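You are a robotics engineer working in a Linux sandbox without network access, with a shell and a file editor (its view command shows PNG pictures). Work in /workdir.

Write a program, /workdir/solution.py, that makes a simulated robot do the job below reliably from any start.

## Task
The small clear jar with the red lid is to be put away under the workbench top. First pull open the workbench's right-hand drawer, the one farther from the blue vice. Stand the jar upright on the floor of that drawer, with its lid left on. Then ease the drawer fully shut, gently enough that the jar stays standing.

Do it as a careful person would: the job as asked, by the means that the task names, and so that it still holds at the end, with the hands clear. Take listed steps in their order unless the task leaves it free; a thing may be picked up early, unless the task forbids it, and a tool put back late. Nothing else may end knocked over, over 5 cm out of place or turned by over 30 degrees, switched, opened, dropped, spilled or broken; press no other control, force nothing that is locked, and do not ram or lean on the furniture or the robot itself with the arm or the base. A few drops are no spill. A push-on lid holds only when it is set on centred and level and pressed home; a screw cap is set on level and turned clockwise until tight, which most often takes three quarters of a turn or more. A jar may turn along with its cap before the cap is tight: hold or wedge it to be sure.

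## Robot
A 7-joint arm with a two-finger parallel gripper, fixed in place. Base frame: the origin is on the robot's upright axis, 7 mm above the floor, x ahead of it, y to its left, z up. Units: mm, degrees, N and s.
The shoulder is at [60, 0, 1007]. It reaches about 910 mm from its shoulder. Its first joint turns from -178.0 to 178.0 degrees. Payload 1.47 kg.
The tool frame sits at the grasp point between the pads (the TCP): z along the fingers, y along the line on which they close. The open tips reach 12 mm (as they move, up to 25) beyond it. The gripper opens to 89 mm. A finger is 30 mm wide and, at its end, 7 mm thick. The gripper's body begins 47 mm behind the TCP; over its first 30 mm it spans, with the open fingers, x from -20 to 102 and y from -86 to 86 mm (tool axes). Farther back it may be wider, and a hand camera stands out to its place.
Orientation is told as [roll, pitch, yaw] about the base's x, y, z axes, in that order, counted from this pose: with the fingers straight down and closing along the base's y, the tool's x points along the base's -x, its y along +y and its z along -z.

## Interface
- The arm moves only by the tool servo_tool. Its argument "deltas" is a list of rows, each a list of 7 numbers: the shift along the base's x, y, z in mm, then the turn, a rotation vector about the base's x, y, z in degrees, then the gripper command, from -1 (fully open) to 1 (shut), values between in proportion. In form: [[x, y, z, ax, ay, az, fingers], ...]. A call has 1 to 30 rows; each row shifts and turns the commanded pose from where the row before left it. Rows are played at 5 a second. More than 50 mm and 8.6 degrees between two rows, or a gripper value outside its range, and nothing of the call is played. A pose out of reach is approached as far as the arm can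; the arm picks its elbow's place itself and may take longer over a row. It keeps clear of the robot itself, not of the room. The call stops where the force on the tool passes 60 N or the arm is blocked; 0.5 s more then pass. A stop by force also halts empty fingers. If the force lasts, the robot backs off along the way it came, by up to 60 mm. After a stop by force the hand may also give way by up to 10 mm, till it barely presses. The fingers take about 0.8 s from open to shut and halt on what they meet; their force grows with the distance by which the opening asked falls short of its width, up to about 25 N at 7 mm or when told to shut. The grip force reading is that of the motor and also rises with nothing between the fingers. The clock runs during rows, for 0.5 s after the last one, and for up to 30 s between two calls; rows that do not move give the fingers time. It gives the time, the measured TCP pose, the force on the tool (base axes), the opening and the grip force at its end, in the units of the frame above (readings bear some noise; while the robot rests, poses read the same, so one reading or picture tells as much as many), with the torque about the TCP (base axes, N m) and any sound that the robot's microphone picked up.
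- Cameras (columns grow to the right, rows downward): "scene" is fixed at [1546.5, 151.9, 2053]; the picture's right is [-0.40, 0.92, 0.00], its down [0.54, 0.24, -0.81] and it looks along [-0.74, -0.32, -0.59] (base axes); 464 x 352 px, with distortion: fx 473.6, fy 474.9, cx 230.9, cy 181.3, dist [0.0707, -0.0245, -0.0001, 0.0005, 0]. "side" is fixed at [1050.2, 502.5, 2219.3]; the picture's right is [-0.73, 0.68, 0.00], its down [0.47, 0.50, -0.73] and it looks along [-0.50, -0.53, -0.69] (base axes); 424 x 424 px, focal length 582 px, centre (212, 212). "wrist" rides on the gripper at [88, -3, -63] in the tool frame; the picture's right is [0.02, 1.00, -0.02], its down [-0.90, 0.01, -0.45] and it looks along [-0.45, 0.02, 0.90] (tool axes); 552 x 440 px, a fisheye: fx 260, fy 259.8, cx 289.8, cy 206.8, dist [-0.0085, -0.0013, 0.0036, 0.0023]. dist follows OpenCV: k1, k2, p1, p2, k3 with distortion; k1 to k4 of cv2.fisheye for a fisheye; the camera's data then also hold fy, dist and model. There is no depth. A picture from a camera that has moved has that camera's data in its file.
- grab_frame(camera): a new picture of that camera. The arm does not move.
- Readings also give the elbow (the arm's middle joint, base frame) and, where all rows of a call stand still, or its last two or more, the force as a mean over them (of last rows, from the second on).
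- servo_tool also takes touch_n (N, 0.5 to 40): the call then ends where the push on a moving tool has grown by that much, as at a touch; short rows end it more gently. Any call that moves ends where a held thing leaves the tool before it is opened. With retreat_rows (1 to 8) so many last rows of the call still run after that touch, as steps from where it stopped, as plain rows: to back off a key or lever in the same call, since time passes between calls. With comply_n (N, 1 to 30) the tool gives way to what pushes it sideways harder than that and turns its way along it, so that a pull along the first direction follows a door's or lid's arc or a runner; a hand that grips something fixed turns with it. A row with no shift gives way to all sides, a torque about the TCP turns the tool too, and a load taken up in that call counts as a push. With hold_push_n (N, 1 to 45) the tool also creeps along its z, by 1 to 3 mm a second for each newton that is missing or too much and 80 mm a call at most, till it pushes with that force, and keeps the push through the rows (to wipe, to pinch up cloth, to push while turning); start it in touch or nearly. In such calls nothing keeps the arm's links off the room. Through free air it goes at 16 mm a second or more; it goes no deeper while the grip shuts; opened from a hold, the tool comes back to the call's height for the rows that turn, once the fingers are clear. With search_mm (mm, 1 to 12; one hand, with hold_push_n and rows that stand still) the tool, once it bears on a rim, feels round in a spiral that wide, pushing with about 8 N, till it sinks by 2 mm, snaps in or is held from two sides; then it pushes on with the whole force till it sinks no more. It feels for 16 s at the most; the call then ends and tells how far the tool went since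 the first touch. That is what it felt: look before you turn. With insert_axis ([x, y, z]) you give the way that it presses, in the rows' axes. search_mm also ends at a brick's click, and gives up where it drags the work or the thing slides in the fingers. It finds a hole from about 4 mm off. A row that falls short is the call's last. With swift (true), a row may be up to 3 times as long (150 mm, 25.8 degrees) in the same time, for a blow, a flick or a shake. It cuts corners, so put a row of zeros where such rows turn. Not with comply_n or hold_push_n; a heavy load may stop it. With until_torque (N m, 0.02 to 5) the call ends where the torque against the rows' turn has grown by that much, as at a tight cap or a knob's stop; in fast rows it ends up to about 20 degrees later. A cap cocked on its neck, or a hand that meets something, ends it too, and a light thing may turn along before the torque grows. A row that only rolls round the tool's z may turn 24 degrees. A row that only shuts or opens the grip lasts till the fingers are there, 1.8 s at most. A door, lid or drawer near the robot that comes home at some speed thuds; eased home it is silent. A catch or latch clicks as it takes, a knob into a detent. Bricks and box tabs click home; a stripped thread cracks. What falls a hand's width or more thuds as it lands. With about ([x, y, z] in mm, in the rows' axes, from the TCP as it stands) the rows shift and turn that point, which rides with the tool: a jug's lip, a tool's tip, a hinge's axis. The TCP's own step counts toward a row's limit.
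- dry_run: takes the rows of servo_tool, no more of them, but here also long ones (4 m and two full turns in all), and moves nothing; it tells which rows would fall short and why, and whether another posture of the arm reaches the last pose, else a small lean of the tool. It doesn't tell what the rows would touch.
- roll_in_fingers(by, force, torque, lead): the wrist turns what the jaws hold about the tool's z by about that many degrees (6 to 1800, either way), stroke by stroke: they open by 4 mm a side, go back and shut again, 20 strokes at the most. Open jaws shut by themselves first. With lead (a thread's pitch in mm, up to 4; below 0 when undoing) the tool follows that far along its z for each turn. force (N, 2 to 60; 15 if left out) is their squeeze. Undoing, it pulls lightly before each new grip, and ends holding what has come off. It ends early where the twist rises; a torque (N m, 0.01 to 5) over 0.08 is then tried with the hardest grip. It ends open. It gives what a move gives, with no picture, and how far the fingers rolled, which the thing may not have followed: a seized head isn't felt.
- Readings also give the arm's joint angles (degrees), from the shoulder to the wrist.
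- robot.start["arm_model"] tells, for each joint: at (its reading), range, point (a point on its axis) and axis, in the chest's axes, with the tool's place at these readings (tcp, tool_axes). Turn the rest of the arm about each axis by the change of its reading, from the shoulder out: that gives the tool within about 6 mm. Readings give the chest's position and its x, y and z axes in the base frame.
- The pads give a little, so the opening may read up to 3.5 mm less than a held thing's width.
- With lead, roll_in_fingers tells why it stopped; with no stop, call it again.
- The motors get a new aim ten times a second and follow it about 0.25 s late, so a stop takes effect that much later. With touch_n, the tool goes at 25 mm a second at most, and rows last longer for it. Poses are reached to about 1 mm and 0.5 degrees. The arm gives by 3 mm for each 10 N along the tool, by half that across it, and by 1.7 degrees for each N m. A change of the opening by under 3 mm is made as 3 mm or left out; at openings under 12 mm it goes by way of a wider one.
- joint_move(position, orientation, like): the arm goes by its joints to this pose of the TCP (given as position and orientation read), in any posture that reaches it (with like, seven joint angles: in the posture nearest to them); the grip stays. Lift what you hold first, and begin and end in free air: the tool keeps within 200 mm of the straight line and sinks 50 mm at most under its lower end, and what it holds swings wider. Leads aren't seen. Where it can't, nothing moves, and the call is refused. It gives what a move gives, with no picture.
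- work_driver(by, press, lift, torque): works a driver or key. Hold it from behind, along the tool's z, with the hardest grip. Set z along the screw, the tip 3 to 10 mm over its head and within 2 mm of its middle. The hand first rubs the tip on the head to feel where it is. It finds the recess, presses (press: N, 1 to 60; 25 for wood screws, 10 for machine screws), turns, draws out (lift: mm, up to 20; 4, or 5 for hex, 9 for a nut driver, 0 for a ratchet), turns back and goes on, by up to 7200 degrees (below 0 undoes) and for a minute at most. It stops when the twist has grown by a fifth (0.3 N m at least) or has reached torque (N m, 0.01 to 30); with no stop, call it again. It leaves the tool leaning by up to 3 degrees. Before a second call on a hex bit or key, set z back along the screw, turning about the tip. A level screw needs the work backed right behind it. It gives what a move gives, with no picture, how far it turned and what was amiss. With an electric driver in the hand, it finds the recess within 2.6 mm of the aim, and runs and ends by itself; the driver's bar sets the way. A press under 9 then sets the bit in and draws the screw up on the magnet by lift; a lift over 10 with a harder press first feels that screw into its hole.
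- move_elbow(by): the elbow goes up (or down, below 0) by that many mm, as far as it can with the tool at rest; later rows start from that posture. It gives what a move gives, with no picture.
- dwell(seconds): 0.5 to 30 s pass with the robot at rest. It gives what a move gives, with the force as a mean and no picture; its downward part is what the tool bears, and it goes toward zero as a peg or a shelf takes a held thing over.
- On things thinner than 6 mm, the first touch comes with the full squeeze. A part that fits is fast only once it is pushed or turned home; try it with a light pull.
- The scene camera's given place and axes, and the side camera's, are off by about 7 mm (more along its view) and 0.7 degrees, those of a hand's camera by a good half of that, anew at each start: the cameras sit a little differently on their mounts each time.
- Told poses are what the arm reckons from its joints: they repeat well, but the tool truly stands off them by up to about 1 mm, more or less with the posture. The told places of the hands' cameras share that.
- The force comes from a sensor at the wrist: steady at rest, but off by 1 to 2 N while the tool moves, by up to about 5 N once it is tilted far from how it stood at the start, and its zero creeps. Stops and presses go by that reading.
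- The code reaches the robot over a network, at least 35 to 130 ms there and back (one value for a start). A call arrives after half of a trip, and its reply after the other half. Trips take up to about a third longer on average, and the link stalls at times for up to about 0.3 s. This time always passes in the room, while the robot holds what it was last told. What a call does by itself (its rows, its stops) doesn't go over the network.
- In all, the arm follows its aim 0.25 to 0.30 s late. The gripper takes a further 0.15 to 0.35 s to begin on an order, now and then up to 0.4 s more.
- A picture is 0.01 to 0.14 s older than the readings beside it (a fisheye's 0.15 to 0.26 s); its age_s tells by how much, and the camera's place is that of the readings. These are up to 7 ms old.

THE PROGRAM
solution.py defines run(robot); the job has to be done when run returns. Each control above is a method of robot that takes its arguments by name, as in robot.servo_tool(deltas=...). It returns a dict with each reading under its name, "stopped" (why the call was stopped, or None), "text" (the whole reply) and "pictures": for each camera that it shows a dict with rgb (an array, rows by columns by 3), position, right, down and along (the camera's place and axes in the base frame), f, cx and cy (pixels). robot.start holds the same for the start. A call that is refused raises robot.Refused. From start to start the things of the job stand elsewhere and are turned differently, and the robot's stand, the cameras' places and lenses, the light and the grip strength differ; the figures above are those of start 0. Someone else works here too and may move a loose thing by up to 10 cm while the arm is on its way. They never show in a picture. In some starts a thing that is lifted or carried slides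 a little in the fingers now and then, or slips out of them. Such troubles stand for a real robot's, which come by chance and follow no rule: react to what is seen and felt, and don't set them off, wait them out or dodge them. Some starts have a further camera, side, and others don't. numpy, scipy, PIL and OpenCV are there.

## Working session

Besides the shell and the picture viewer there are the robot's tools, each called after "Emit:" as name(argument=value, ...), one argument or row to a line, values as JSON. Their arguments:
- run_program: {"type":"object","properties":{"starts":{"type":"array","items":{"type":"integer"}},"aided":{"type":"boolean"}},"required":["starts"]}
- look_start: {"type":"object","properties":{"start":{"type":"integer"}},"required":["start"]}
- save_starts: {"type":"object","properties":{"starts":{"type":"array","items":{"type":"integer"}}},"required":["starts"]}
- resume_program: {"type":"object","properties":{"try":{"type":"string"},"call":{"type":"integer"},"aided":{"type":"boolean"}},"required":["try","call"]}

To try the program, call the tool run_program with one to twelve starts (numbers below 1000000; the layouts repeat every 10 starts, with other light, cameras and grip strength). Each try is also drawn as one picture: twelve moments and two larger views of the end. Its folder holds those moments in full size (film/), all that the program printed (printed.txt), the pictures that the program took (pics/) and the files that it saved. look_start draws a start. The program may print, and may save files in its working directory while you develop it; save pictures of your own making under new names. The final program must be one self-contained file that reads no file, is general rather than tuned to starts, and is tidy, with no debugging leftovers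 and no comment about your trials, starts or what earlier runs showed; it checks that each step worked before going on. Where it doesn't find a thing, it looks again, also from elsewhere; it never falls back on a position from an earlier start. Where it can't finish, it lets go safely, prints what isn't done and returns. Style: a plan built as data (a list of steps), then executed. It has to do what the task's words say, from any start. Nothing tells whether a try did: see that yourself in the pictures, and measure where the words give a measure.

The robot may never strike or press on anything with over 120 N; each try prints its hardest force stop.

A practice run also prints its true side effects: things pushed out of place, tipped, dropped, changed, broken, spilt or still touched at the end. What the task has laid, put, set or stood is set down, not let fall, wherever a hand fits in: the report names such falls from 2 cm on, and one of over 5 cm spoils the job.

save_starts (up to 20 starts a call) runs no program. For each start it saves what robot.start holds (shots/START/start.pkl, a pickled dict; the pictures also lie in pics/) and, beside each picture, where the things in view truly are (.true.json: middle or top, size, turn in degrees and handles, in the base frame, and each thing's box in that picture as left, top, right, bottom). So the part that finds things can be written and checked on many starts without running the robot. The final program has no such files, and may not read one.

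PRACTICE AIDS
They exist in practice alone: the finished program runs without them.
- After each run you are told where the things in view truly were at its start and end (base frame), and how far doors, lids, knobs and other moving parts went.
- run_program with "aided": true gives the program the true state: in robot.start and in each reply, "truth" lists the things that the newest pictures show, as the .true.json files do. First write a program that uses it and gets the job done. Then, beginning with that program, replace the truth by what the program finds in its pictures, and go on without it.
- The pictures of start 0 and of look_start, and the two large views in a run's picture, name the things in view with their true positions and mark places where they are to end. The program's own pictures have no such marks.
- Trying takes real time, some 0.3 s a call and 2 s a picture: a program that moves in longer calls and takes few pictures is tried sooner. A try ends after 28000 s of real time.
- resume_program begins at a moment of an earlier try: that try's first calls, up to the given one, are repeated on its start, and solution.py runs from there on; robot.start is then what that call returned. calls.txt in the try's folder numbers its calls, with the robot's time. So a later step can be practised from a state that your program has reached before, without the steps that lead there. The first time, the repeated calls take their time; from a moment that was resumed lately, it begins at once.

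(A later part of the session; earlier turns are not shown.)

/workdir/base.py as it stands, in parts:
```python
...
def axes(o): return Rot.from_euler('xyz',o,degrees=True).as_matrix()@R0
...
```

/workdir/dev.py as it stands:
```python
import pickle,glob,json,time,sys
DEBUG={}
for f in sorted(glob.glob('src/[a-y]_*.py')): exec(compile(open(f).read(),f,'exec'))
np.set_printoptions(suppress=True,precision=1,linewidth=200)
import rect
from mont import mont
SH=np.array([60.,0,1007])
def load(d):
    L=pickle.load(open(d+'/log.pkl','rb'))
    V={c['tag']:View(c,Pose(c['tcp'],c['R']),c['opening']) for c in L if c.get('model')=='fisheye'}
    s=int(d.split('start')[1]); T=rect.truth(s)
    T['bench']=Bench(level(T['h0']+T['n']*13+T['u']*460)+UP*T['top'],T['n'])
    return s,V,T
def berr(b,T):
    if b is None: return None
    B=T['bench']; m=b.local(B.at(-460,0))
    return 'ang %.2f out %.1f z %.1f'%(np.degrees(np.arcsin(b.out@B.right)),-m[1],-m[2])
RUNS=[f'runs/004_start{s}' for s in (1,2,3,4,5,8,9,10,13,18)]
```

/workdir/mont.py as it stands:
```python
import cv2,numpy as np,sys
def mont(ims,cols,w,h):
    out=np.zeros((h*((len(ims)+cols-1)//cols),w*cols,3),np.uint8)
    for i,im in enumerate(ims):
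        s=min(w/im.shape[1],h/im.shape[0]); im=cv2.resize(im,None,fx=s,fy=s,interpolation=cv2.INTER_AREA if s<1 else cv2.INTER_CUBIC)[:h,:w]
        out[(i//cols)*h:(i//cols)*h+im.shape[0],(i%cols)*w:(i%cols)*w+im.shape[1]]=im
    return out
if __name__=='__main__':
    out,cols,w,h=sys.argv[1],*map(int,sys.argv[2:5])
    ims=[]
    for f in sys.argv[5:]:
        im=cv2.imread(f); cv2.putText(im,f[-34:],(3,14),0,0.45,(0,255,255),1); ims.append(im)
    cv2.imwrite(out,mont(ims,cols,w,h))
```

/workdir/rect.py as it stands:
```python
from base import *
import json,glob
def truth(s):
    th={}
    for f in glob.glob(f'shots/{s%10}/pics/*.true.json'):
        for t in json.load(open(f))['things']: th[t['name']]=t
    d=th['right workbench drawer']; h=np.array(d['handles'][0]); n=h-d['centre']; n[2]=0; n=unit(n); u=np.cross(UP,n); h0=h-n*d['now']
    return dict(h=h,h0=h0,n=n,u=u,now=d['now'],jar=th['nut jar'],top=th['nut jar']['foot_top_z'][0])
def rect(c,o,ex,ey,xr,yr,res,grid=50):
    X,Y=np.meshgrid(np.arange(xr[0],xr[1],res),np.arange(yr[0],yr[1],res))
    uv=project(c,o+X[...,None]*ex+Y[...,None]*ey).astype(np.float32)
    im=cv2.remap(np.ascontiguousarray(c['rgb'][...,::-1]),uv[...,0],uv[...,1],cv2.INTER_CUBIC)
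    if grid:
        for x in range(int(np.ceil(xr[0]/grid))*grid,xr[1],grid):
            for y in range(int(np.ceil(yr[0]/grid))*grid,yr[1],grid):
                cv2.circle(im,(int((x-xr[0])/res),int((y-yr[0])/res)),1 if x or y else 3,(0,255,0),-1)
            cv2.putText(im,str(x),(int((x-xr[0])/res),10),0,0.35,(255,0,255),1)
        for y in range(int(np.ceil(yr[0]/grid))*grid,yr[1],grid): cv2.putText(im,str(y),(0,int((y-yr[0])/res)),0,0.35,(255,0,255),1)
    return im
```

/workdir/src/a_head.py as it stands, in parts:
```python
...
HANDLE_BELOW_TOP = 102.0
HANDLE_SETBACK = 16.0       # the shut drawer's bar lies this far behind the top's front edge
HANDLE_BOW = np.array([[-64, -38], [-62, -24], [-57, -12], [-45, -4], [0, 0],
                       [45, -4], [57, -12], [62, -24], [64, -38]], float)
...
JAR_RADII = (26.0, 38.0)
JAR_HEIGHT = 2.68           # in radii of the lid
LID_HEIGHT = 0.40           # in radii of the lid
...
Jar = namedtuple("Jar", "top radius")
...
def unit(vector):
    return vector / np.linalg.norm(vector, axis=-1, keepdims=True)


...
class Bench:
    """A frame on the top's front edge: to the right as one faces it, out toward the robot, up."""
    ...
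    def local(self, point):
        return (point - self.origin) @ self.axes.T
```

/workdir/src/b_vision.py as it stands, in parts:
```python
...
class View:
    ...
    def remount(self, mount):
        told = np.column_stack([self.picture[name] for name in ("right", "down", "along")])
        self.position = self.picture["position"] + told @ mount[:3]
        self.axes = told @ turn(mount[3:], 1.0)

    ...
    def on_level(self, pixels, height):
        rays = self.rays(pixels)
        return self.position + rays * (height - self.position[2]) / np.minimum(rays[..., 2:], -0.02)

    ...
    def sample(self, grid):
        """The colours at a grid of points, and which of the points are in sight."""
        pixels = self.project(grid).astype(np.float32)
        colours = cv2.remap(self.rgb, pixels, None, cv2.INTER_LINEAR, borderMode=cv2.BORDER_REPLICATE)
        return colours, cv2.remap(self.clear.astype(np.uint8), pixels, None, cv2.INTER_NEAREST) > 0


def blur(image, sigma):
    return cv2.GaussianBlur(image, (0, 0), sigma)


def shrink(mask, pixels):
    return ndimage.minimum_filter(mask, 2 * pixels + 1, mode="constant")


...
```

View /workdir/m1.png

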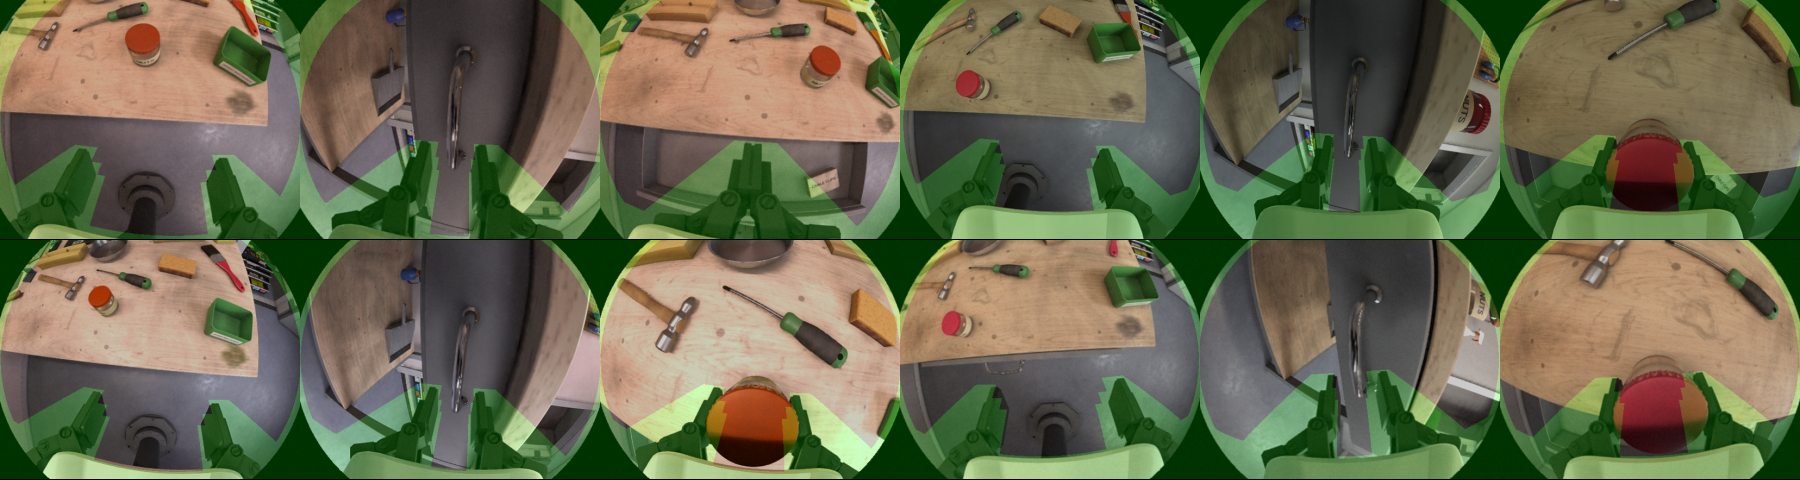

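```bash
cd /workdir; sed -i 's/^HANDLE_SETBACK = 16.0/HANDLE_SETBACK = 19.0/' src/a_head.py; cat > src/c_find.py <<'E'

def handle_evidence(view, bench, middles):
    """How much a bow stands out from the furniture's level lines at each of these places."""
    guess = middles.mean(0)
    sight = guess - view.position
    sight -= bench.right * (sight @ bench.right)
    across = unit(np.cross(sight, bench.right))
    parts = np.linspace(0, len(HANDLE_BOW) - 1, 200)
    bow = np.column_stack([np.interp(parts, np.arange(len(HANDLE_BOW)), side) for side in HANDLE_BOW.T])
    run = np.append(0, np.cumsum(np.linalg.norm(np.diff(bow, axis=0), axis=1)))
    bow = bow[np.searchsorted(run, np.linspace(0, run[-1] - 1e-6, 33))]
    rays = middles[:, None] + bow @ bench.axes[:2] - view.position
    flat = rays * (sight @ sight / (rays @ sight))[..., None] + view.position - guess
    x, y = flat @ bench.right, flat @ across
    xs, ys = np.arange(-280.0, 280.0), np.arange(y.min() - 30, y.max() + 30)
    colours, seen = view.sample(guess + xs[:, None] * bench.right + ys[:, None, None] * across)
    seen = shrink(seen, 3)
    if seen.mean() < 0.1:
        return np.zeros(len(middles))
    slopes = np.concatenate(np.gradient(blur(np.log(colours + 15.0), 1.0), axis=(0, 1)), -1)
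    usual = [np.median(row[ok], 0) if ok.any() else np.zeros(6) for row, ok in zip(slopes, seen)]
    busy = np.linalg.norm(slopes - np.array(usual)[:, None], axis=-1) ** 2
    busy = blur(busy / (busy + 9 * np.median(busy[seen])) * seen, 2.0)

    def at(sideways, upward):
        return ndimage.map_coordinates(busy, [y + upward - ys[0], x + sideways - xs[0]], order=1)

    normal = unit(np.stack([-np.gradient(y, axis=1), np.gradient(x, axis=1)], -1)) * 13.0
    flanks = at(normal[..., 0], normal[..., 1]) + at(-normal[..., 0], -normal[..., 1])
    return (at(0.0, 0.0) - 0.5 * flanks).mean(1)


def find_handle(views, bench, low, high):
    """The middle of the handle's bar, in the bench's frame, between two corners; or None."""
    for step in (3.0, 0.75):
        ticks = [np.arange(a, b + 1e-6, step) for a, b in zip(low, high)]
        places = np.stack(np.meshgrid(*ticks), -1).reshape(-1, 3)
        evidence = np.array([handle_evidence(view, bench, bench.at(*places.T)) for view in views])
        best = evidence.sum(0).argmax()
        low, high = np.maximum(places[best] - step, low), np.minimum(places[best] + step, high)
    DEBUG['ev'] = np.round(evidence[:, best] * 100)
    return places[best] if evidence[:, best].min() > 0.2 else None


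def redness(rgb):
    """High from pink through red to orange, in light and shade; low on wood and on grey."""
    red, green, blue = np.moveaxis(rgb, -1, 0)
    return (red - np.maximum(green, blue) - 0.3 * np.maximum(green - blue, 0)) / (red + 15.0)


def red_outlines(view):
    """The outlines of the red patches, as pixels, leaving out what the hand hides."""
    red = redness(blur(view.rgb, 0.8))
    for threshold in (0.27, 0.35, 0.45):
        patches = cv2.morphologyEx((red > threshold).astype(np.uint8), cv2.MORPH_OPEN, np.ones((3, 3)))
        for outline in cv2.findContours(patches, cv2.RETR_LIST, cv2.CHAIN_APPROX_NONE)[0]:
            pixels = outline[:, 0]
            clear = shrink(view.clear, 1)[pixels[:, 1], pixels[:, 0]] if len(pixels) > 60 else [False]
            if np.mean(clear) > 0.6:
                yield sharpen_outline(view, pixels.astype(np.float32))[clear]


def sharpen_outline(view, pixels):
    """Move each pixel of an outline to where the colour changes most."""
    outward = unit(pixels - pixels.mean(0) + 1e-6)
    steps = np.arange(-4.0, 4.1, 0.5)
    line = (pixels[:, None] + outward[:, None] * steps[:, None]).astype(np.float32)
    colours = cv2.remap(blur(view.rgb, 0.8), line, None, cv2.INTER_LINEAR)
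    change = np.einsum("ijk,ik->ij", np.gradient(colours, axis=1), colours[:, -1] - colours[:, 0])
    weight = np.maximum(change, 1e-3).astype(float) ** 4
    return pixels + outward * (weight @ steps / weight.sum(1))[:, None]


def lid_misfit(view, pixels, top, radius):
    """How far each pixel's ray passes outside an upright lid."""
    upper = (view.on_level(pixels, top[2] - 1.0) - top)[:, :2]
    along = (view.on_level(pixels, top[2] - LID_HEIGHT * radius) - top)[:, :2] - upper
    part = np.clip(-(upper * along).sum(1) / ((along ** 2).sum(1) + 1e-9), 0, 1)
    return np.linalg.norm(upper + along * part[:, None], axis=1) - radius


def find_jar(view, floor, radii=JAR_RADII):
    """The jar, standing upright at the height floor, from its lid's outline; or None."""
    best, least = None, 0.04
    for pixels in red_outlines(view):
        spread = view.on_level(pixels, floor + JAR_HEIGHT * np.mean(radii))[:, :2]
        if not radii[0] < np.ptp(spread, axis=0).max() < 4 * radii[1]:
            continue

        def misfit(lid):
            return lid_misfit(view, pixels, np.append(lid[:2], floor + JAR_HEIGHT * lid[2]), lid[2])

        fit = least_squares(misfit, [*spread.mean(0), np.mean(radii)], loss="cauchy", f_scale=0.7)
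        x, y, radius = fit.x
        error = np.percentile(np.abs(fit.fun), 75) / abs(radius)
        DEBUG.setdefault('fits', []).append((round(x), round(y), round(float(radius), 1), round(float(error), 3)))
        if radii[0] < radius < radii[1] and error < least:
            best, least = Jar(np.array([x, y, floor + JAR_HEIGHT * radius]), radius), error
    DEBUG['err'] = least
    return best

E
cat > t3.py <<'E'
from dev import *
cal=pickle.load(open('cal.pkl','rb'))
for d in RUNS:
    s,V,T=load(d); t=time.time(); m,o,n=cal[d]; b=Bench(o,n)
    for v in V.values(): v.remount(m)
    h=b.local(T['h']-3*T['n'])
    out=[]
    for ks in (['h0'],['survey']):
        g=find_handle([V[k] for k in ks],b,[-520,-30,-102],[-400,200,-102]); out.append((None if g is None else g-h,DEBUG['ev']))
    for ks in (['h0','h1'],['h1','h2'],['h0','h1','h2']):
        g=find_handle([V[k] for k in ks],b,h-[16,20,14],h+[15,20,15]); out.append((None if g is None else g-h,DEBUG['ev']))
    find_handle([V['h0']],b,[-820,-30,-102],[-620,200,-102]); 
    print(s,h,*[f'{a} {e} |' for a,e in out],DEBUG['ev'],round(time.time()-t,1))
for d in RUNS:
    s,V,T=load(d); t=time.time(); m,o,n=cal[d]; b=Bench(o,n)
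    for v in V.values(): v.remount(m)
    j=np.array([*T['jar']['centre'][:2],T['jar']['foot_top_z'][1]+3.3]); print(s,T['jar']['size'][0]/2,end=' ')
    for k in('survey','e1','j0','j1','j2','j3'):
        J=find_jar(V[k],b.origin[2]); print(k,None if J is None else f"{J.top-j} {J.radius:.1f} {DEBUG['err']*1000:.0f}",end=' | ')
    for k in('p3','p4'):
        J=find_jar(V[k],b.origin[2]-153); print(k,None if J is None else f"{J.radius:.1f} {DEBUG['err']*1000:.0f}",end=' | ')
    print(round(time.time()-t,1))
ims=[]
for d in RUNS[1:4]:
    s,V,T=load(d); m,o,n=cal[d]; b=Bench(o,n); v=V['d1']; v.remount(m)
    for z in (-153,-44):
        im=v.sample(b.at(np.arange(-860,-60,1.),np.arange(-50,280,1.)[:,None],z))[0][...,::-1]
        im=(255*(im/255)**0.7).astype(np.uint8).copy()
        for y in range(0,280,20): cv2.putText(im,'-%d'%y,(400,y+50+4),0,0.35,(0,255,0),1)
        for x in range(-800,-60,100): cv2.putText(im,'|%d'%x,(x+860,150),0,0.35,(0,255,0),1)
        ims.append(im)
cv2.imwrite('m1.png',mont(ims,2,800,330))
E
python3 t3.py
```

```text
1 [-456.5  -19.4 -101.8] [-2.8 -0.8 -0.2] [39.] | [-1.3  1.4 -0.2] [51.] | [  2.  -11.  -12.5] [40. 42.] | [5.8 2.5 0.2] [41. 56.] | [4.2 2.5 1. ] [36. 41. 55.] | [4.] 0.5
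2 [-461.8  -18.3 -101. ] [-3.5  0.3 -1. ] [44.] | [-1.2  1.1 -1. ] [55.] | [ 4.2 -5.  -7.2] [43. 43.] | [4.2 1.8 1. ] [42. 60.] | [1.2 4.  2.5] [43. 41. 60.] | [11.] 0.4
3 [-450.8  -18.8 -100.7] [ 2.8  0.  -1.3] [40.] | [ 3.5  1.5 -1.3] [50.] | [4.2 4.  2.5] [41. 44.] | [5.8 3.2 2.5] [45. 60.] | [4.2 4.  3.2] [41. 44. 63.] | [12.] 0.4
4 [-472.7   61.2  -98.9] [-0.8 -0.4 -3.1] [50.] | [-0.1  1.1 -3.1] [48.] | [-1.8 -1.2 -1.2] [49. 42.] | [ 14.8 -19.2 -13.2] [43. 50.] | [-2.5  0.2  1.8] [47. 42. 47.] | [7.] 0.4
5 [-458.8   68.1 -101.9] [-3.4  4.7 -0.1] [51.] | [-1.9  2.4 -0.1] [54.] | [-1.8  2.5 -3.5] [52. 39.] | [ 8.  -5.  -3.5] [37. 49.] | [-3.2  6.2  4.8] [48. 39. 49.] | [0.] 0.4
8 [-459.4   68.2 -102. ] [ 0.2  6.8 -0. ] [55.] | [-1.3  2.3 -0. ] [49.] | [-0.2  7.   1.8] [54. 44.] | [ 14.8 -15.5 -11.8] [47. 48.] | [ 1.2  4.  -0.5] [52. 45. 39.] | [6.] 0.4
9 [-450.4  -17.6 -100.5] [ 1.6  2.6 -1.5] [46.] | [-1.4  1.8 -1.5] [53.] | [1.2 5.5 3.2] [45. 40.] | [5.8 1.8 1. ] [42. 57.] | [1.2 5.5 3.2] [45. 40. 59.] | [8.] 0.4
10 [-462.9  -21.2 -102.1] [-1.6  9.2  0.1] [38.] | [-0.8  7.7  0.1] [60.] | [ 0.5  6.2 -3.5] [39. 37.] | [7.2 5.5 1. ] [37. 62.] | [4.2 5.5 1.8] [36. 36. 60.] | [10.] 0.4
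13 [-444.   -18.6 -103.9] [1.3 8.1 1.9] [41.] | [1.3 2.8 1.9] [55.] | [ 11.  -11.8 -14. ] [46. 47.] | [ 9.5  0.2 -0.5] [44. 62.] | [7.2 1.  0.2] [45. 45. 61.] | [12.] 0.4
18 [-465.5   69.3 -100.3] [ 2.5  5.7 -1.7] [60.] | [  9.3 -16.   -1.7] [24.] | [0.5 7.8 2.5] [59. 49.] | [ 14.8  -6.5 -10.2] [52. 53.] | [ 3.5  2.5 -3.5] [58. 48. 52.] | [9.] 0.4
1 33.5 survey None | e1 [-1.6 -2.4 -1.4] 32.5 9 | j0 [-1.5 -2.2 -1.5] 32.4 10 | j1 [-1.8 -1.1 -1.8] 32.3 10 | j2 [-1.8 -1.  -1.8] 32.3 9 | j3 [-2.4 -1.3 -1.6] 32.4 9 | p3 None | p4 None | 0.3
2 31.5 survey [ 0.4  2.6 -1.9] 30.7 18 | e1 [ 0.3  0.9 -2. ] 30.7 26 | j0 [ 0.5  0.9 -2. ] 30.7 21 | j1 [ 0.6  0.1 -2. ] 30.7 4 | j2 [-0.5  1.9 -0.7] 31.2 3 | j3 [-0.   0.1 -0.8] 31.1 14 | p3 30.8 3 | p4 30.5 5 | 0.2
3 29.5 survey [ 0.3 -1.2 -2.7] 29.1 20 | e1 [-3.  -2.2 -2.1] 29.3 8 | j0 [ 0.1 -0.2 -2.9] 29.0 9 | j1 [-0.2 -0.2 -1.1] 29.7 3 | j2 [-0.4  1.4 -2.1] 29.3 3 | j3 [-0.6  2.6 -1.4] 29.6 10 | p3 29.3 3 | p4 29.0 14 | 0.5
4 30.0 survey [-1.5 -2.1 -6.3] 28.4 14 | e1 [-2.8 -4.7 -4.7] 29.0 28 | j0 [-1.1 -4.5 -4.8] 28.9 15 | j1 [-1.1 -2.5 -5.7] 28.6 3 | j2 [-3.5 -2.4 -6.2] 28.4 3 | j3 [-2.1 -2.7 -5.3] 28.8 8 | p3 28.6 3 | p4 28.7 8 | 0.3
5 31.0 survey [ 1.8 -4.5 -1.9] 30.4 18 | e1 [ 1.2 -3.4 -2. ] 30.4 28 | j0 [ 0.2 -4.7 -1.5] 30.6 7 | j1 [ 2.9 -2.7 -0.6] 30.9 4 | j2 [ 1.7 -1.6 -0.5] 30.9 3 | j3 [ 0.3 -0.4 -0.4] 31.0 19 | p3 30.6 5 | p4 30.2 7 | 0.3
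8 34.5 survey [ 1.8 -0.5 -0.7] 33.8 15 | e1 [-0.2 -0.3 -1.1] 33.7 10 | j0 [-0.4 -1.2 -1.1] 33.7 9 | j1 [-1.  -0.5 -1. ] 33.7 5 | j2 [-1.3 -1.1 -1.2] 33.6 3 | j3 None | p3 33.6 5 | p4 33.4 5 | 0.4
9 32.5 survey [-0.3 -2.7 -2.7] 31.7 17 | e1 [-1.2 -1.8 -2.7] 31.7 9 | j0 [-0.8 -2.9 -2.5] 31.8 7 | j1 [-0.6 -0.8 -2. ] 32.0 10 | j2 [-0.4 -1.  -2.2] 31.9 3 | j3 [-0.5 -0.2 -2. ] 32.0 3 | p3 31.9 4 | p4 31.7 8 | 0.3
10 31.0 survey [ 1.6 -2.  -0.9] 30.3 22 | e1 [ 3.1 -0.4 -0.4] 30.5 7 | j0 [ 3.6 -2.4  0.2] 30.7 7 | j1 [0.4 2.5 0.3] 30.8 6 | j2 [0.5 1.9 1.2] 31.1 12 | j3 [-0.4  2.5  1.3] 31.1 2 | p3 30.9 5 | p4 30.7 6 | 0.3
13 29.5 survey None | e1 [-2.2 -1.5  0.1] 28.9 32 | j0 [-0.5 -1.3  0.5] 29.0 12 | j1 [-0.  -0.   1.1] 29.3 5 | j2 [-0.9  1.8  0.7] 29.1 3 | j3 [-0.9  1.9  1.5] 29.4 13 | p3 29.1 4 | p4 28.7 10 | 0.4
18 34.5 survey [ 0.3 -3.  -3.5] 33.4 20 | e1 [ 2.2 -0.2 -2.6] 33.7 25 | j0 [ 1.8 -2.2 -2.4] 33.8 8 | j1 [-1.2 -0.5 -2.4] 33.8 3 | j2 [-1.8 -1.2 -2.2] 33.9 2 | j3 [-2.7 -0.8 -2. ] 33.9 9 | p3 33.7 3 | p4 33.2 7 | 0.4
```

View /workdir/m1.png

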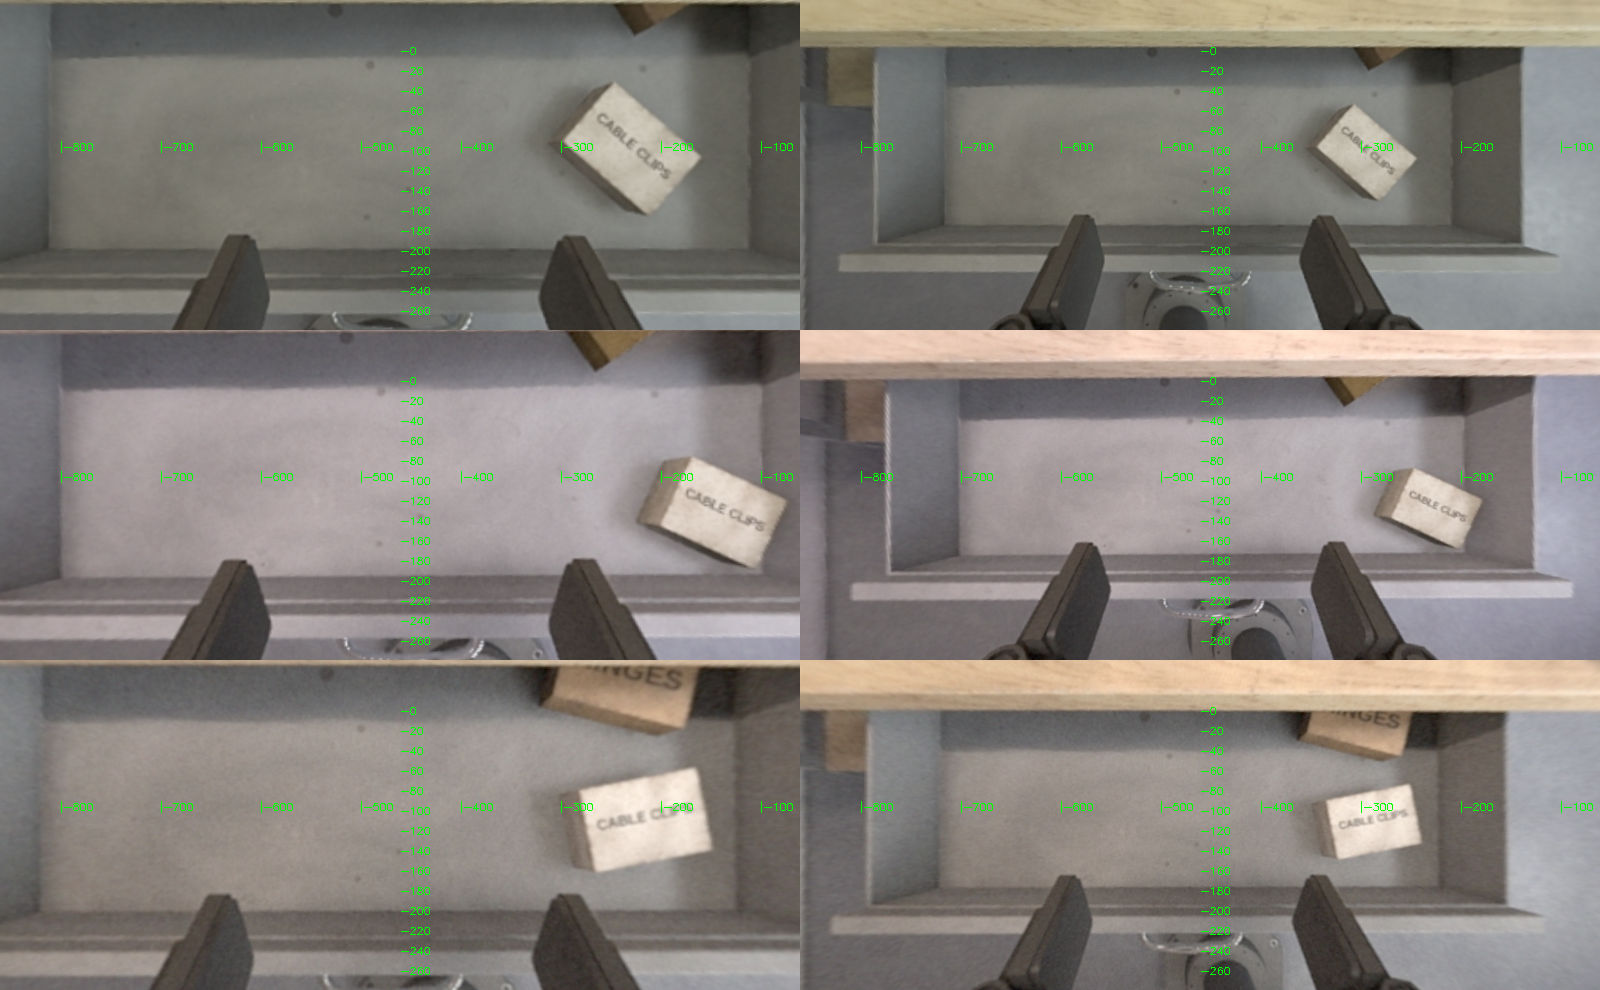

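```bash
cd /workdir && ls && ls src runs && cat src/a_head.py src/b_vision.py
```

```text
base.py
cal.pkl
dev.py
kin.py
lm.py
m1.png
m2.png
mont.py
pics
pr.sh
rect.py
runs
shots
solution.py
src
start0
summ.py
t1.py
t2.py
t3.py
runs:
002_start0
002_start5
003_start0
003_start6
004_start1
004_start10
004_start13
004_start16
004_start18
004_start2
004_start3
004_start4
004_start5
004_start7
004_start8
004_start9
005_start4
005_start7

src:
a_head.py
b_vision.py
c_find.py
"""Put the red-lidded jar away in the workbench's right-hand drawer.

Everything is found with the wrist camera and by touch. Lengths are in mm, angles in degrees.
"""
from collections import namedtuple

import cv2
import numpy as np
from scipy import ndimage
from scipy.optimize import least_squares
from scipy.spatial.transform import Rotation

UP = np.array([0.0, 0.0, 1.0])
FINGERS_DOWN = np.diag([-1.0, 1.0, -1.0])
FULL_OPENING = 89.0

# The make of the workbench and the jar. These say where to search and what to expect.
USUAL_BENCH_HEIGHT = 860.0
HANDLE_FROM_END = 460.0
HANDLE_BELOW_TOP = 102.0
HANDLE_SETBACK = 19.0       # the shut drawer's bar lies this far behind the top's front edge
HANDLE_BOW = np.array([[-64, -38], [-62, -24], [-57, -12], [-45, -4], [0, 0],
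                       [45, -4], [57, -12], [62, -24], [64, -38]], float)
FRONT_BEHIND_HANDLE = 76.0  # from the bar to the inside of the drawer's front
FRONT_BELOW_TOP = 44.0
FLOOR_BELOW_TOP = 153.0
JAR_RADII = (26.0, 38.0)
JAR_HEIGHT = 2.68           # in radii of the lid
LID_HEIGHT = 0.40           # in radii of the lid

Pose = namedtuple("Pose", "position axes")
Jar = namedtuple("Jar", "top radius")


class Unfinished(Exception):
    """A step of the job could not be done."""


# ---------------------------------------------------------------- geometry

def unit(vector):
    return vector / np.linalg.norm(vector, axis=-1, keepdims=True)


def level(vector):
    return vector * [1.0, 1.0, 0.0]


def turn(axis, degrees):
    return Rotation.from_rotvec(np.asarray(axis) * degrees, degrees=True).as_matrix()


def pointing(heading, tilt):
    """Tool axes with the fingers tilted from straight down toward heading, the camera on top."""
    ahead = unit(level(heading))
    sin, cos = np.sin(np.radians(tilt)), np.cos(np.radians(tilt))
    x, z = ahead * cos + UP * sin, ahead * sin - UP * cos
    return np.column_stack([x, np.cross(z, x), z])


def shifted(pose, by):
    return Pose(pose.position + by, pose.axes)


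def backed(pose, by):
    return shifted(pose, -by * pose.axes[:, 2])


def difference(a, b):
    """The shift and the rotation vector that lead from pose a to pose b."""
    return b.position - a.position, Rotation.from_matrix(b.axes @ a.axes.T).as_rotvec(degrees=True)


def subdivide(start, waypoints, step, twist):
    """Poses along straight lines through the waypoints, at most step mm and twist degrees apart."""
    poses = []
    for goal in waypoints:
        shift, spin = difference(start, goal)
        count = int(max(np.linalg.norm(shift) / step, np.linalg.norm(spin) / twist)) + 1
        poses += [Pose(start.position + shift * part, turn(spin, part) @ start.axes)
                  for part in np.arange(1, count + 1) / count]
        start = goal
    return poses


class Bench:
    """A frame on the top's front edge: to the right as one faces it, out toward the robot, up."""

    def __init__(self, origin, out):
        self.origin, self.out = origin, unit(out)
        self.right = np.cross(UP, self.out)
        self.axes = np.array([self.right, self.out, UP])

    def at(self, right, out, up=0.0):
        return self.origin + np.stack(np.broadcast_arrays(right, out, up), -1) @ self.axes

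    def local(self, point):
        return (point - self.origin) @ self.axes.T


# ---------------------------------------------------------------- vision

class View:
    """A picture of the wrist camera. mount corrects the camera's told place and axes."""

    def __init__(self, picture, tool, opening, mount=np.zeros(6)):
        self.picture, self.tool, self.opening = picture, tool, opening
        self.rgb = np.asarray(picture["rgb"], np.float32)
        self.focal = np.array([picture["f"], picture.get("fy", picture["f"])])
        self.centre = np.array([picture["cx"], picture["cy"]])
        self.angles = np.linspace(0.0, 1.5, 600)
        self.radii = self.angles * np.polyval([*picture["dist"][3::-1], 1.0], self.angles ** 2)
        self.remount(mount)
        self.clear = self._clear_of_hand()

    def remount(self, mount):
        told = np.column_stack([self.picture[name] for name in ("right", "down", "along")])
        self.position = self.picture["position"] + told @ mount[:3]
        self.axes = told @ turn(mount[3:], 1.0)

    def _clear_of_hand(self):
        """The pixels that lie in the lens's circle and don't show the gripper."""
        height, width = self.rgb.shape[:2]
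        pixels = np.stack(np.meshgrid(np.arange(width), np.arange(height)), -1)
        clear = np.linalg.norm(pixels - self.centre, axis=-1) < 0.5 * width
        rays = self.rays(pixels) @ self.tool.axes
        eye = (self.position - self.tool.position) @ self.tool.axes
        tips = np.interp(self.opening, [30, 65, FULL_OPENING], [29, 24, 17])
        for side in (-17.0, 0.0, 17.0):
            hit = eye + rays * ((side - eye[0]) / np.minimum(rays[..., :1], -1e-3))
            y, z = np.abs(hit[..., 1]) - self.opening / 2, hit[..., 2]
            clear &= ~((z < tips) & (y > -3) & (y < 16 + 0.6 * (tips - z)) | (z < -40))
        return clear

    def rays(self, pixels):
        plane = (pixels - self.centre) / self.focal
        radius = np.linalg.norm(plane, axis=-1, keepdims=True) + 1e-9
        angle = np.interp(radius, self.radii, self.angles)
        return np.concatenate([plane / radius * np.sin(angle), np.cos(angle)], -1) @ self.axes.T

    def on_level(self, pixels, height):
        rays = self.rays(pixels)
        return self.position + rays * (height - self.position[2]) / np.minimum(rays[..., 2:], -0.02)

    def project(self, points):
        seen = (points - self.position) @ self.axes
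        across = np.linalg.norm(seen[..., :2], axis=-1, keepdims=True) + 1e-9
        radius = np.interp(np.arctan2(across, seen[..., 2:]), self.angles, self.radii)
        return self.centre + self.focal * seen[..., :2] / across * radius

    def sample(self, grid):
        """The colours at a grid of points, and which of the points are in sight."""
        pixels = self.project(grid).astype(np.float32)
        colours = cv2.remap(self.rgb, pixels, None, cv2.INTER_LINEAR, borderMode=cv2.BORDER_REPLICATE)
        return colours, cv2.remap(self.clear.astype(np.uint8), pixels, None, cv2.INTER_NEAREST) > 0


def blur(image, sigma):
    return cv2.GaussianBlur(image, (0, 0), sigma)


def shrink(mask, pixels):
    return ndimage.minimum_filter(mask, 2 * pixels + 1, mode="constant")


def woodiness(rgb):
    """High on bright, warm surfaces such as the top; low on the floor and on painted steel."""
    return rgb @ np.array([1.0, 0.3, -1.0], np.float32)


def hue(rgb):
    """Colour apart from brightness."""
    logs = np.log(rgb + 12.0)
    return logs - logs.mean(-1, keepdims=True)


def find_edge(views, height, shoulder):
    """The top's front edge, with the origin nearest to the shoulder; None if it isn't in sight."""
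    cell, reach = 6.0, 1200.0
    ticks = np.arange(-reach, reach, cell)
    offsets = np.stack([*np.meshgrid(ticks, ticks), np.zeros((len(ticks),) * 2)], -1)
    centre = level(shoulder) + UP * height
    bearings = np.radians(np.arange(0, 360, 0.5))
    inwards = np.column_stack([np.cos(bearings), np.sin(bearings)])
    votes = np.zeros((len(inwards), len(ticks)))
    for view in views:
        colours, seen = view.sample(centre + offsets)
        rise = np.stack(np.gradient(blur(woodiness(colours), 1.2))[::-1], -1)
        steep = shrink(seen, 3) & (np.linalg.norm(rise, axis=-1) > 2.5)
        places, rise = offsets[steep][:, :2], rise[steep]
        for row, inward in zip(votes, inwards):
            bins = np.round(np.maximum(places @ inward, 0) / cell).astype(int)
            row += np.bincount(bins, rise @ inward, len(ticks))
    votes[:, :int(300 / cell)] = 0
    bearing, distance = np.unravel_index(votes.argmax(), votes.shape)
    if votes.max() < 400:
        return None
    inward = np.append(inwards[bearing], 0.0)
    return Bench(centre + inward * distance * cell, -inward)


def refine_edge(views, bench):
    """Fit the front edge in pictures that were taken from over the top."""
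    outs, found = np.arange(-25.0, 25.0, 0.5), []
    for view in views:
        rights = bench.local(view.position)[0] + np.arange(-300.0, 300.0, 4.0)
        colours, seen = view.sample(bench.at(rights, outs[:, None]))
        fall = -np.gradient(blur(woodiness(colours), 2.0), axis=0)
        good = seen.all(0) & (fall.max(0) > 0.5 * np.median(fall.max(0)))
        found.append(np.column_stack([rights, outs[fall.argmax(0)]])[good])
    right, out = np.vstack(found).T
    slope, offset = least_squares(lambda line: np.polyval(line, right) - out, [0.0, np.median(out)],
                                  loss="cauchy", x_scale=[0.01, 1.0]).x
    return Bench(bench.at(0.0, offset), bench.out - slope * bench.right)


def find_right_end(view, bench):
    """How far to the right the top ends; None if its corner isn't in sight."""
    rights = bench.local(view.position)[0] + np.arange(-400.0, 800.0, 2.0)
    colours, seen = view.sample(bench.at(rights, np.arange(-30.0, -6.0, 2.0)[:, None]))
    beyond, _ = view.sample(bench.at(rights, np.arange(15.0, 40.0, 2.0)[:, None]))
    seen = seen.all(0)
    if seen.sum() < 100:
        return None
    rights, wood = rights[seen], np.median(woodiness(colours), 0)[seen]
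    middle = (np.percentile(wood, 75) + np.median(woodiness(beyond)[:, seen])) / 2
    rough = np.cumsum(np.sign(wood - middle)).argmax()
    fall = -ndimage.gaussian_filter1d(wood, 3.0, order=1)
    fall[np.abs(rights - rights[rough] - 30) > 60] = 0
    end = fall.argmax()
    sharp = fall[end] > 0.08 * (np.percentile(wood, 75) - middle)
    return rights[end] if sharp and end < len(rights) - 10 and wood[end + 8:].mean() < middle else None


def bare_surface(colours, seen, tolerance):
    """Where a level surface shows its own colour rather than that of a thing on it."""
    smooth = blur(colours, 1.5)
    hues = hue(smooth)
    return seen & (np.linalg.norm(hues - np.median(hues[seen], 0), axis=-1) < tolerance)


def match_grain(views, bench, search):
    """Pairs of pixels that show the same bit of wood grain in two views."""
    cell, half = 1.5, 14
    grid = bench.at(np.arange(-900.0, 0.0, cell), np.arange(-330.0, 60.0, cell)[:, None])
    grains, sights, bares = [], [], []
    for view in views:
        colours, seen = view.sample(grid)
        seen &= bench.local(grid)[..., 1] < -6
        shade = np.log(colours[..., 1:].sum(-1) + 20.0)
        grains.append(blur(shade, 1.0) - blur(shade, 5.0))
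        sights.append(shrink(seen, half))
        bares.append(shrink(ndimage.binary_closing(bare_surface(colours, seen, 0.1), iterations=4), half + 4))
    pairs, wide = [], half + int(search / cell)
    inside = shrink(np.ones_like(sights[0]), wide)
    for a in range(len(views)):
        for b in range(a + 1, len(views)):
            mask = (inside & bares[a] & bares[b] & sights[a] & sights[b]).astype(np.uint8)
            corners = cv2.goodFeaturesToTrack(grains[a], 60, 0.003, 14, mask=mask, blockSize=11)
            here, there = [], []
            for x, y in [] if corners is None else corners[:, 0].astype(int):
                fit = cv2.matchTemplate(grains[b][y - wide:y + wide + 1, x - wide:x + wide + 1],
                                        grains[a][y - half:y + half + 1, x - half:x + half + 1],
                                        cv2.TM_CCOEFF_NORMED)
                j, i = np.unravel_index(fit.argmax(), fit.shape)
                if fit[j, i] > 0.65 and 0 < min(i, j) and max(i, j) < len(fit) - 1:
                    slip = [i + vertex(fit[j, i - 1:i + 2]), j + vertex(fit[j - 1:j + 2, i])]
                    here.append(grid[y, x])
                    there.append(grid[y, x] + cell * (np.array(slip) - wide + half) @ bench.axes[:2])
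            if here:
                pairs.append((views[a], views[a].project(np.array(here)),
                              views[b], views[b].project(np.array(there))))
    return pairs


def vertex(three):
    """Where the parabola through three neighbouring values peaks, from the middle one."""
    return 0.5 * (three[0] - three[2]) / (three[0] - 2 * three[1] + three[2] - 1e-9)


def calibrate(views, bench, mount, search):
    """The camera's mounting error and the top's height that make the grain agree in all views."""
    pairs = match_grain(views, bench, search)
    if not pairs:
        return None

    def mismatch(values):
        for view in views:
            view.remount(values[:6])
        return np.vstack([a.on_level(in_a, values[6]) - b.on_level(in_b, values[6])
                          for a, in_a, b, in_b in pairs])[:, :2]

    def cost(values, scale):
        gaps = mismatch(values)
        gaps = gaps / (1 + (gaps ** 2).sum(1, keepdims=True) / scale ** 2) ** 0.4
        return np.append(gaps / 2.0, values[:6] / [3.0, 3.0, 4.0, 0.4, 0.4, 0.4])

    values = np.append(mount, bench.origin[2])
    for scale in (6.0, 1.0):
        values = least_squares(cost, values, args=(scale,), x_scale=[1, 1, 1, 0.1, 0.1, 0.1, 1]).x
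    agreeing = (np.linalg.norm(mismatch(values), axis=1) < 1.5).sum()
    DEBUG.update(agree=agreeing, n=[len(p[1]) for p in pairs], med=np.median(np.linalg.norm(mismatch(values), axis=1)))
    if agreeing < 12:
        mismatch(np.append(mount, bench.origin[2]))
        return None
    return values[:6], Bench(level(bench.origin) + UP * values[6], bench.out)
```

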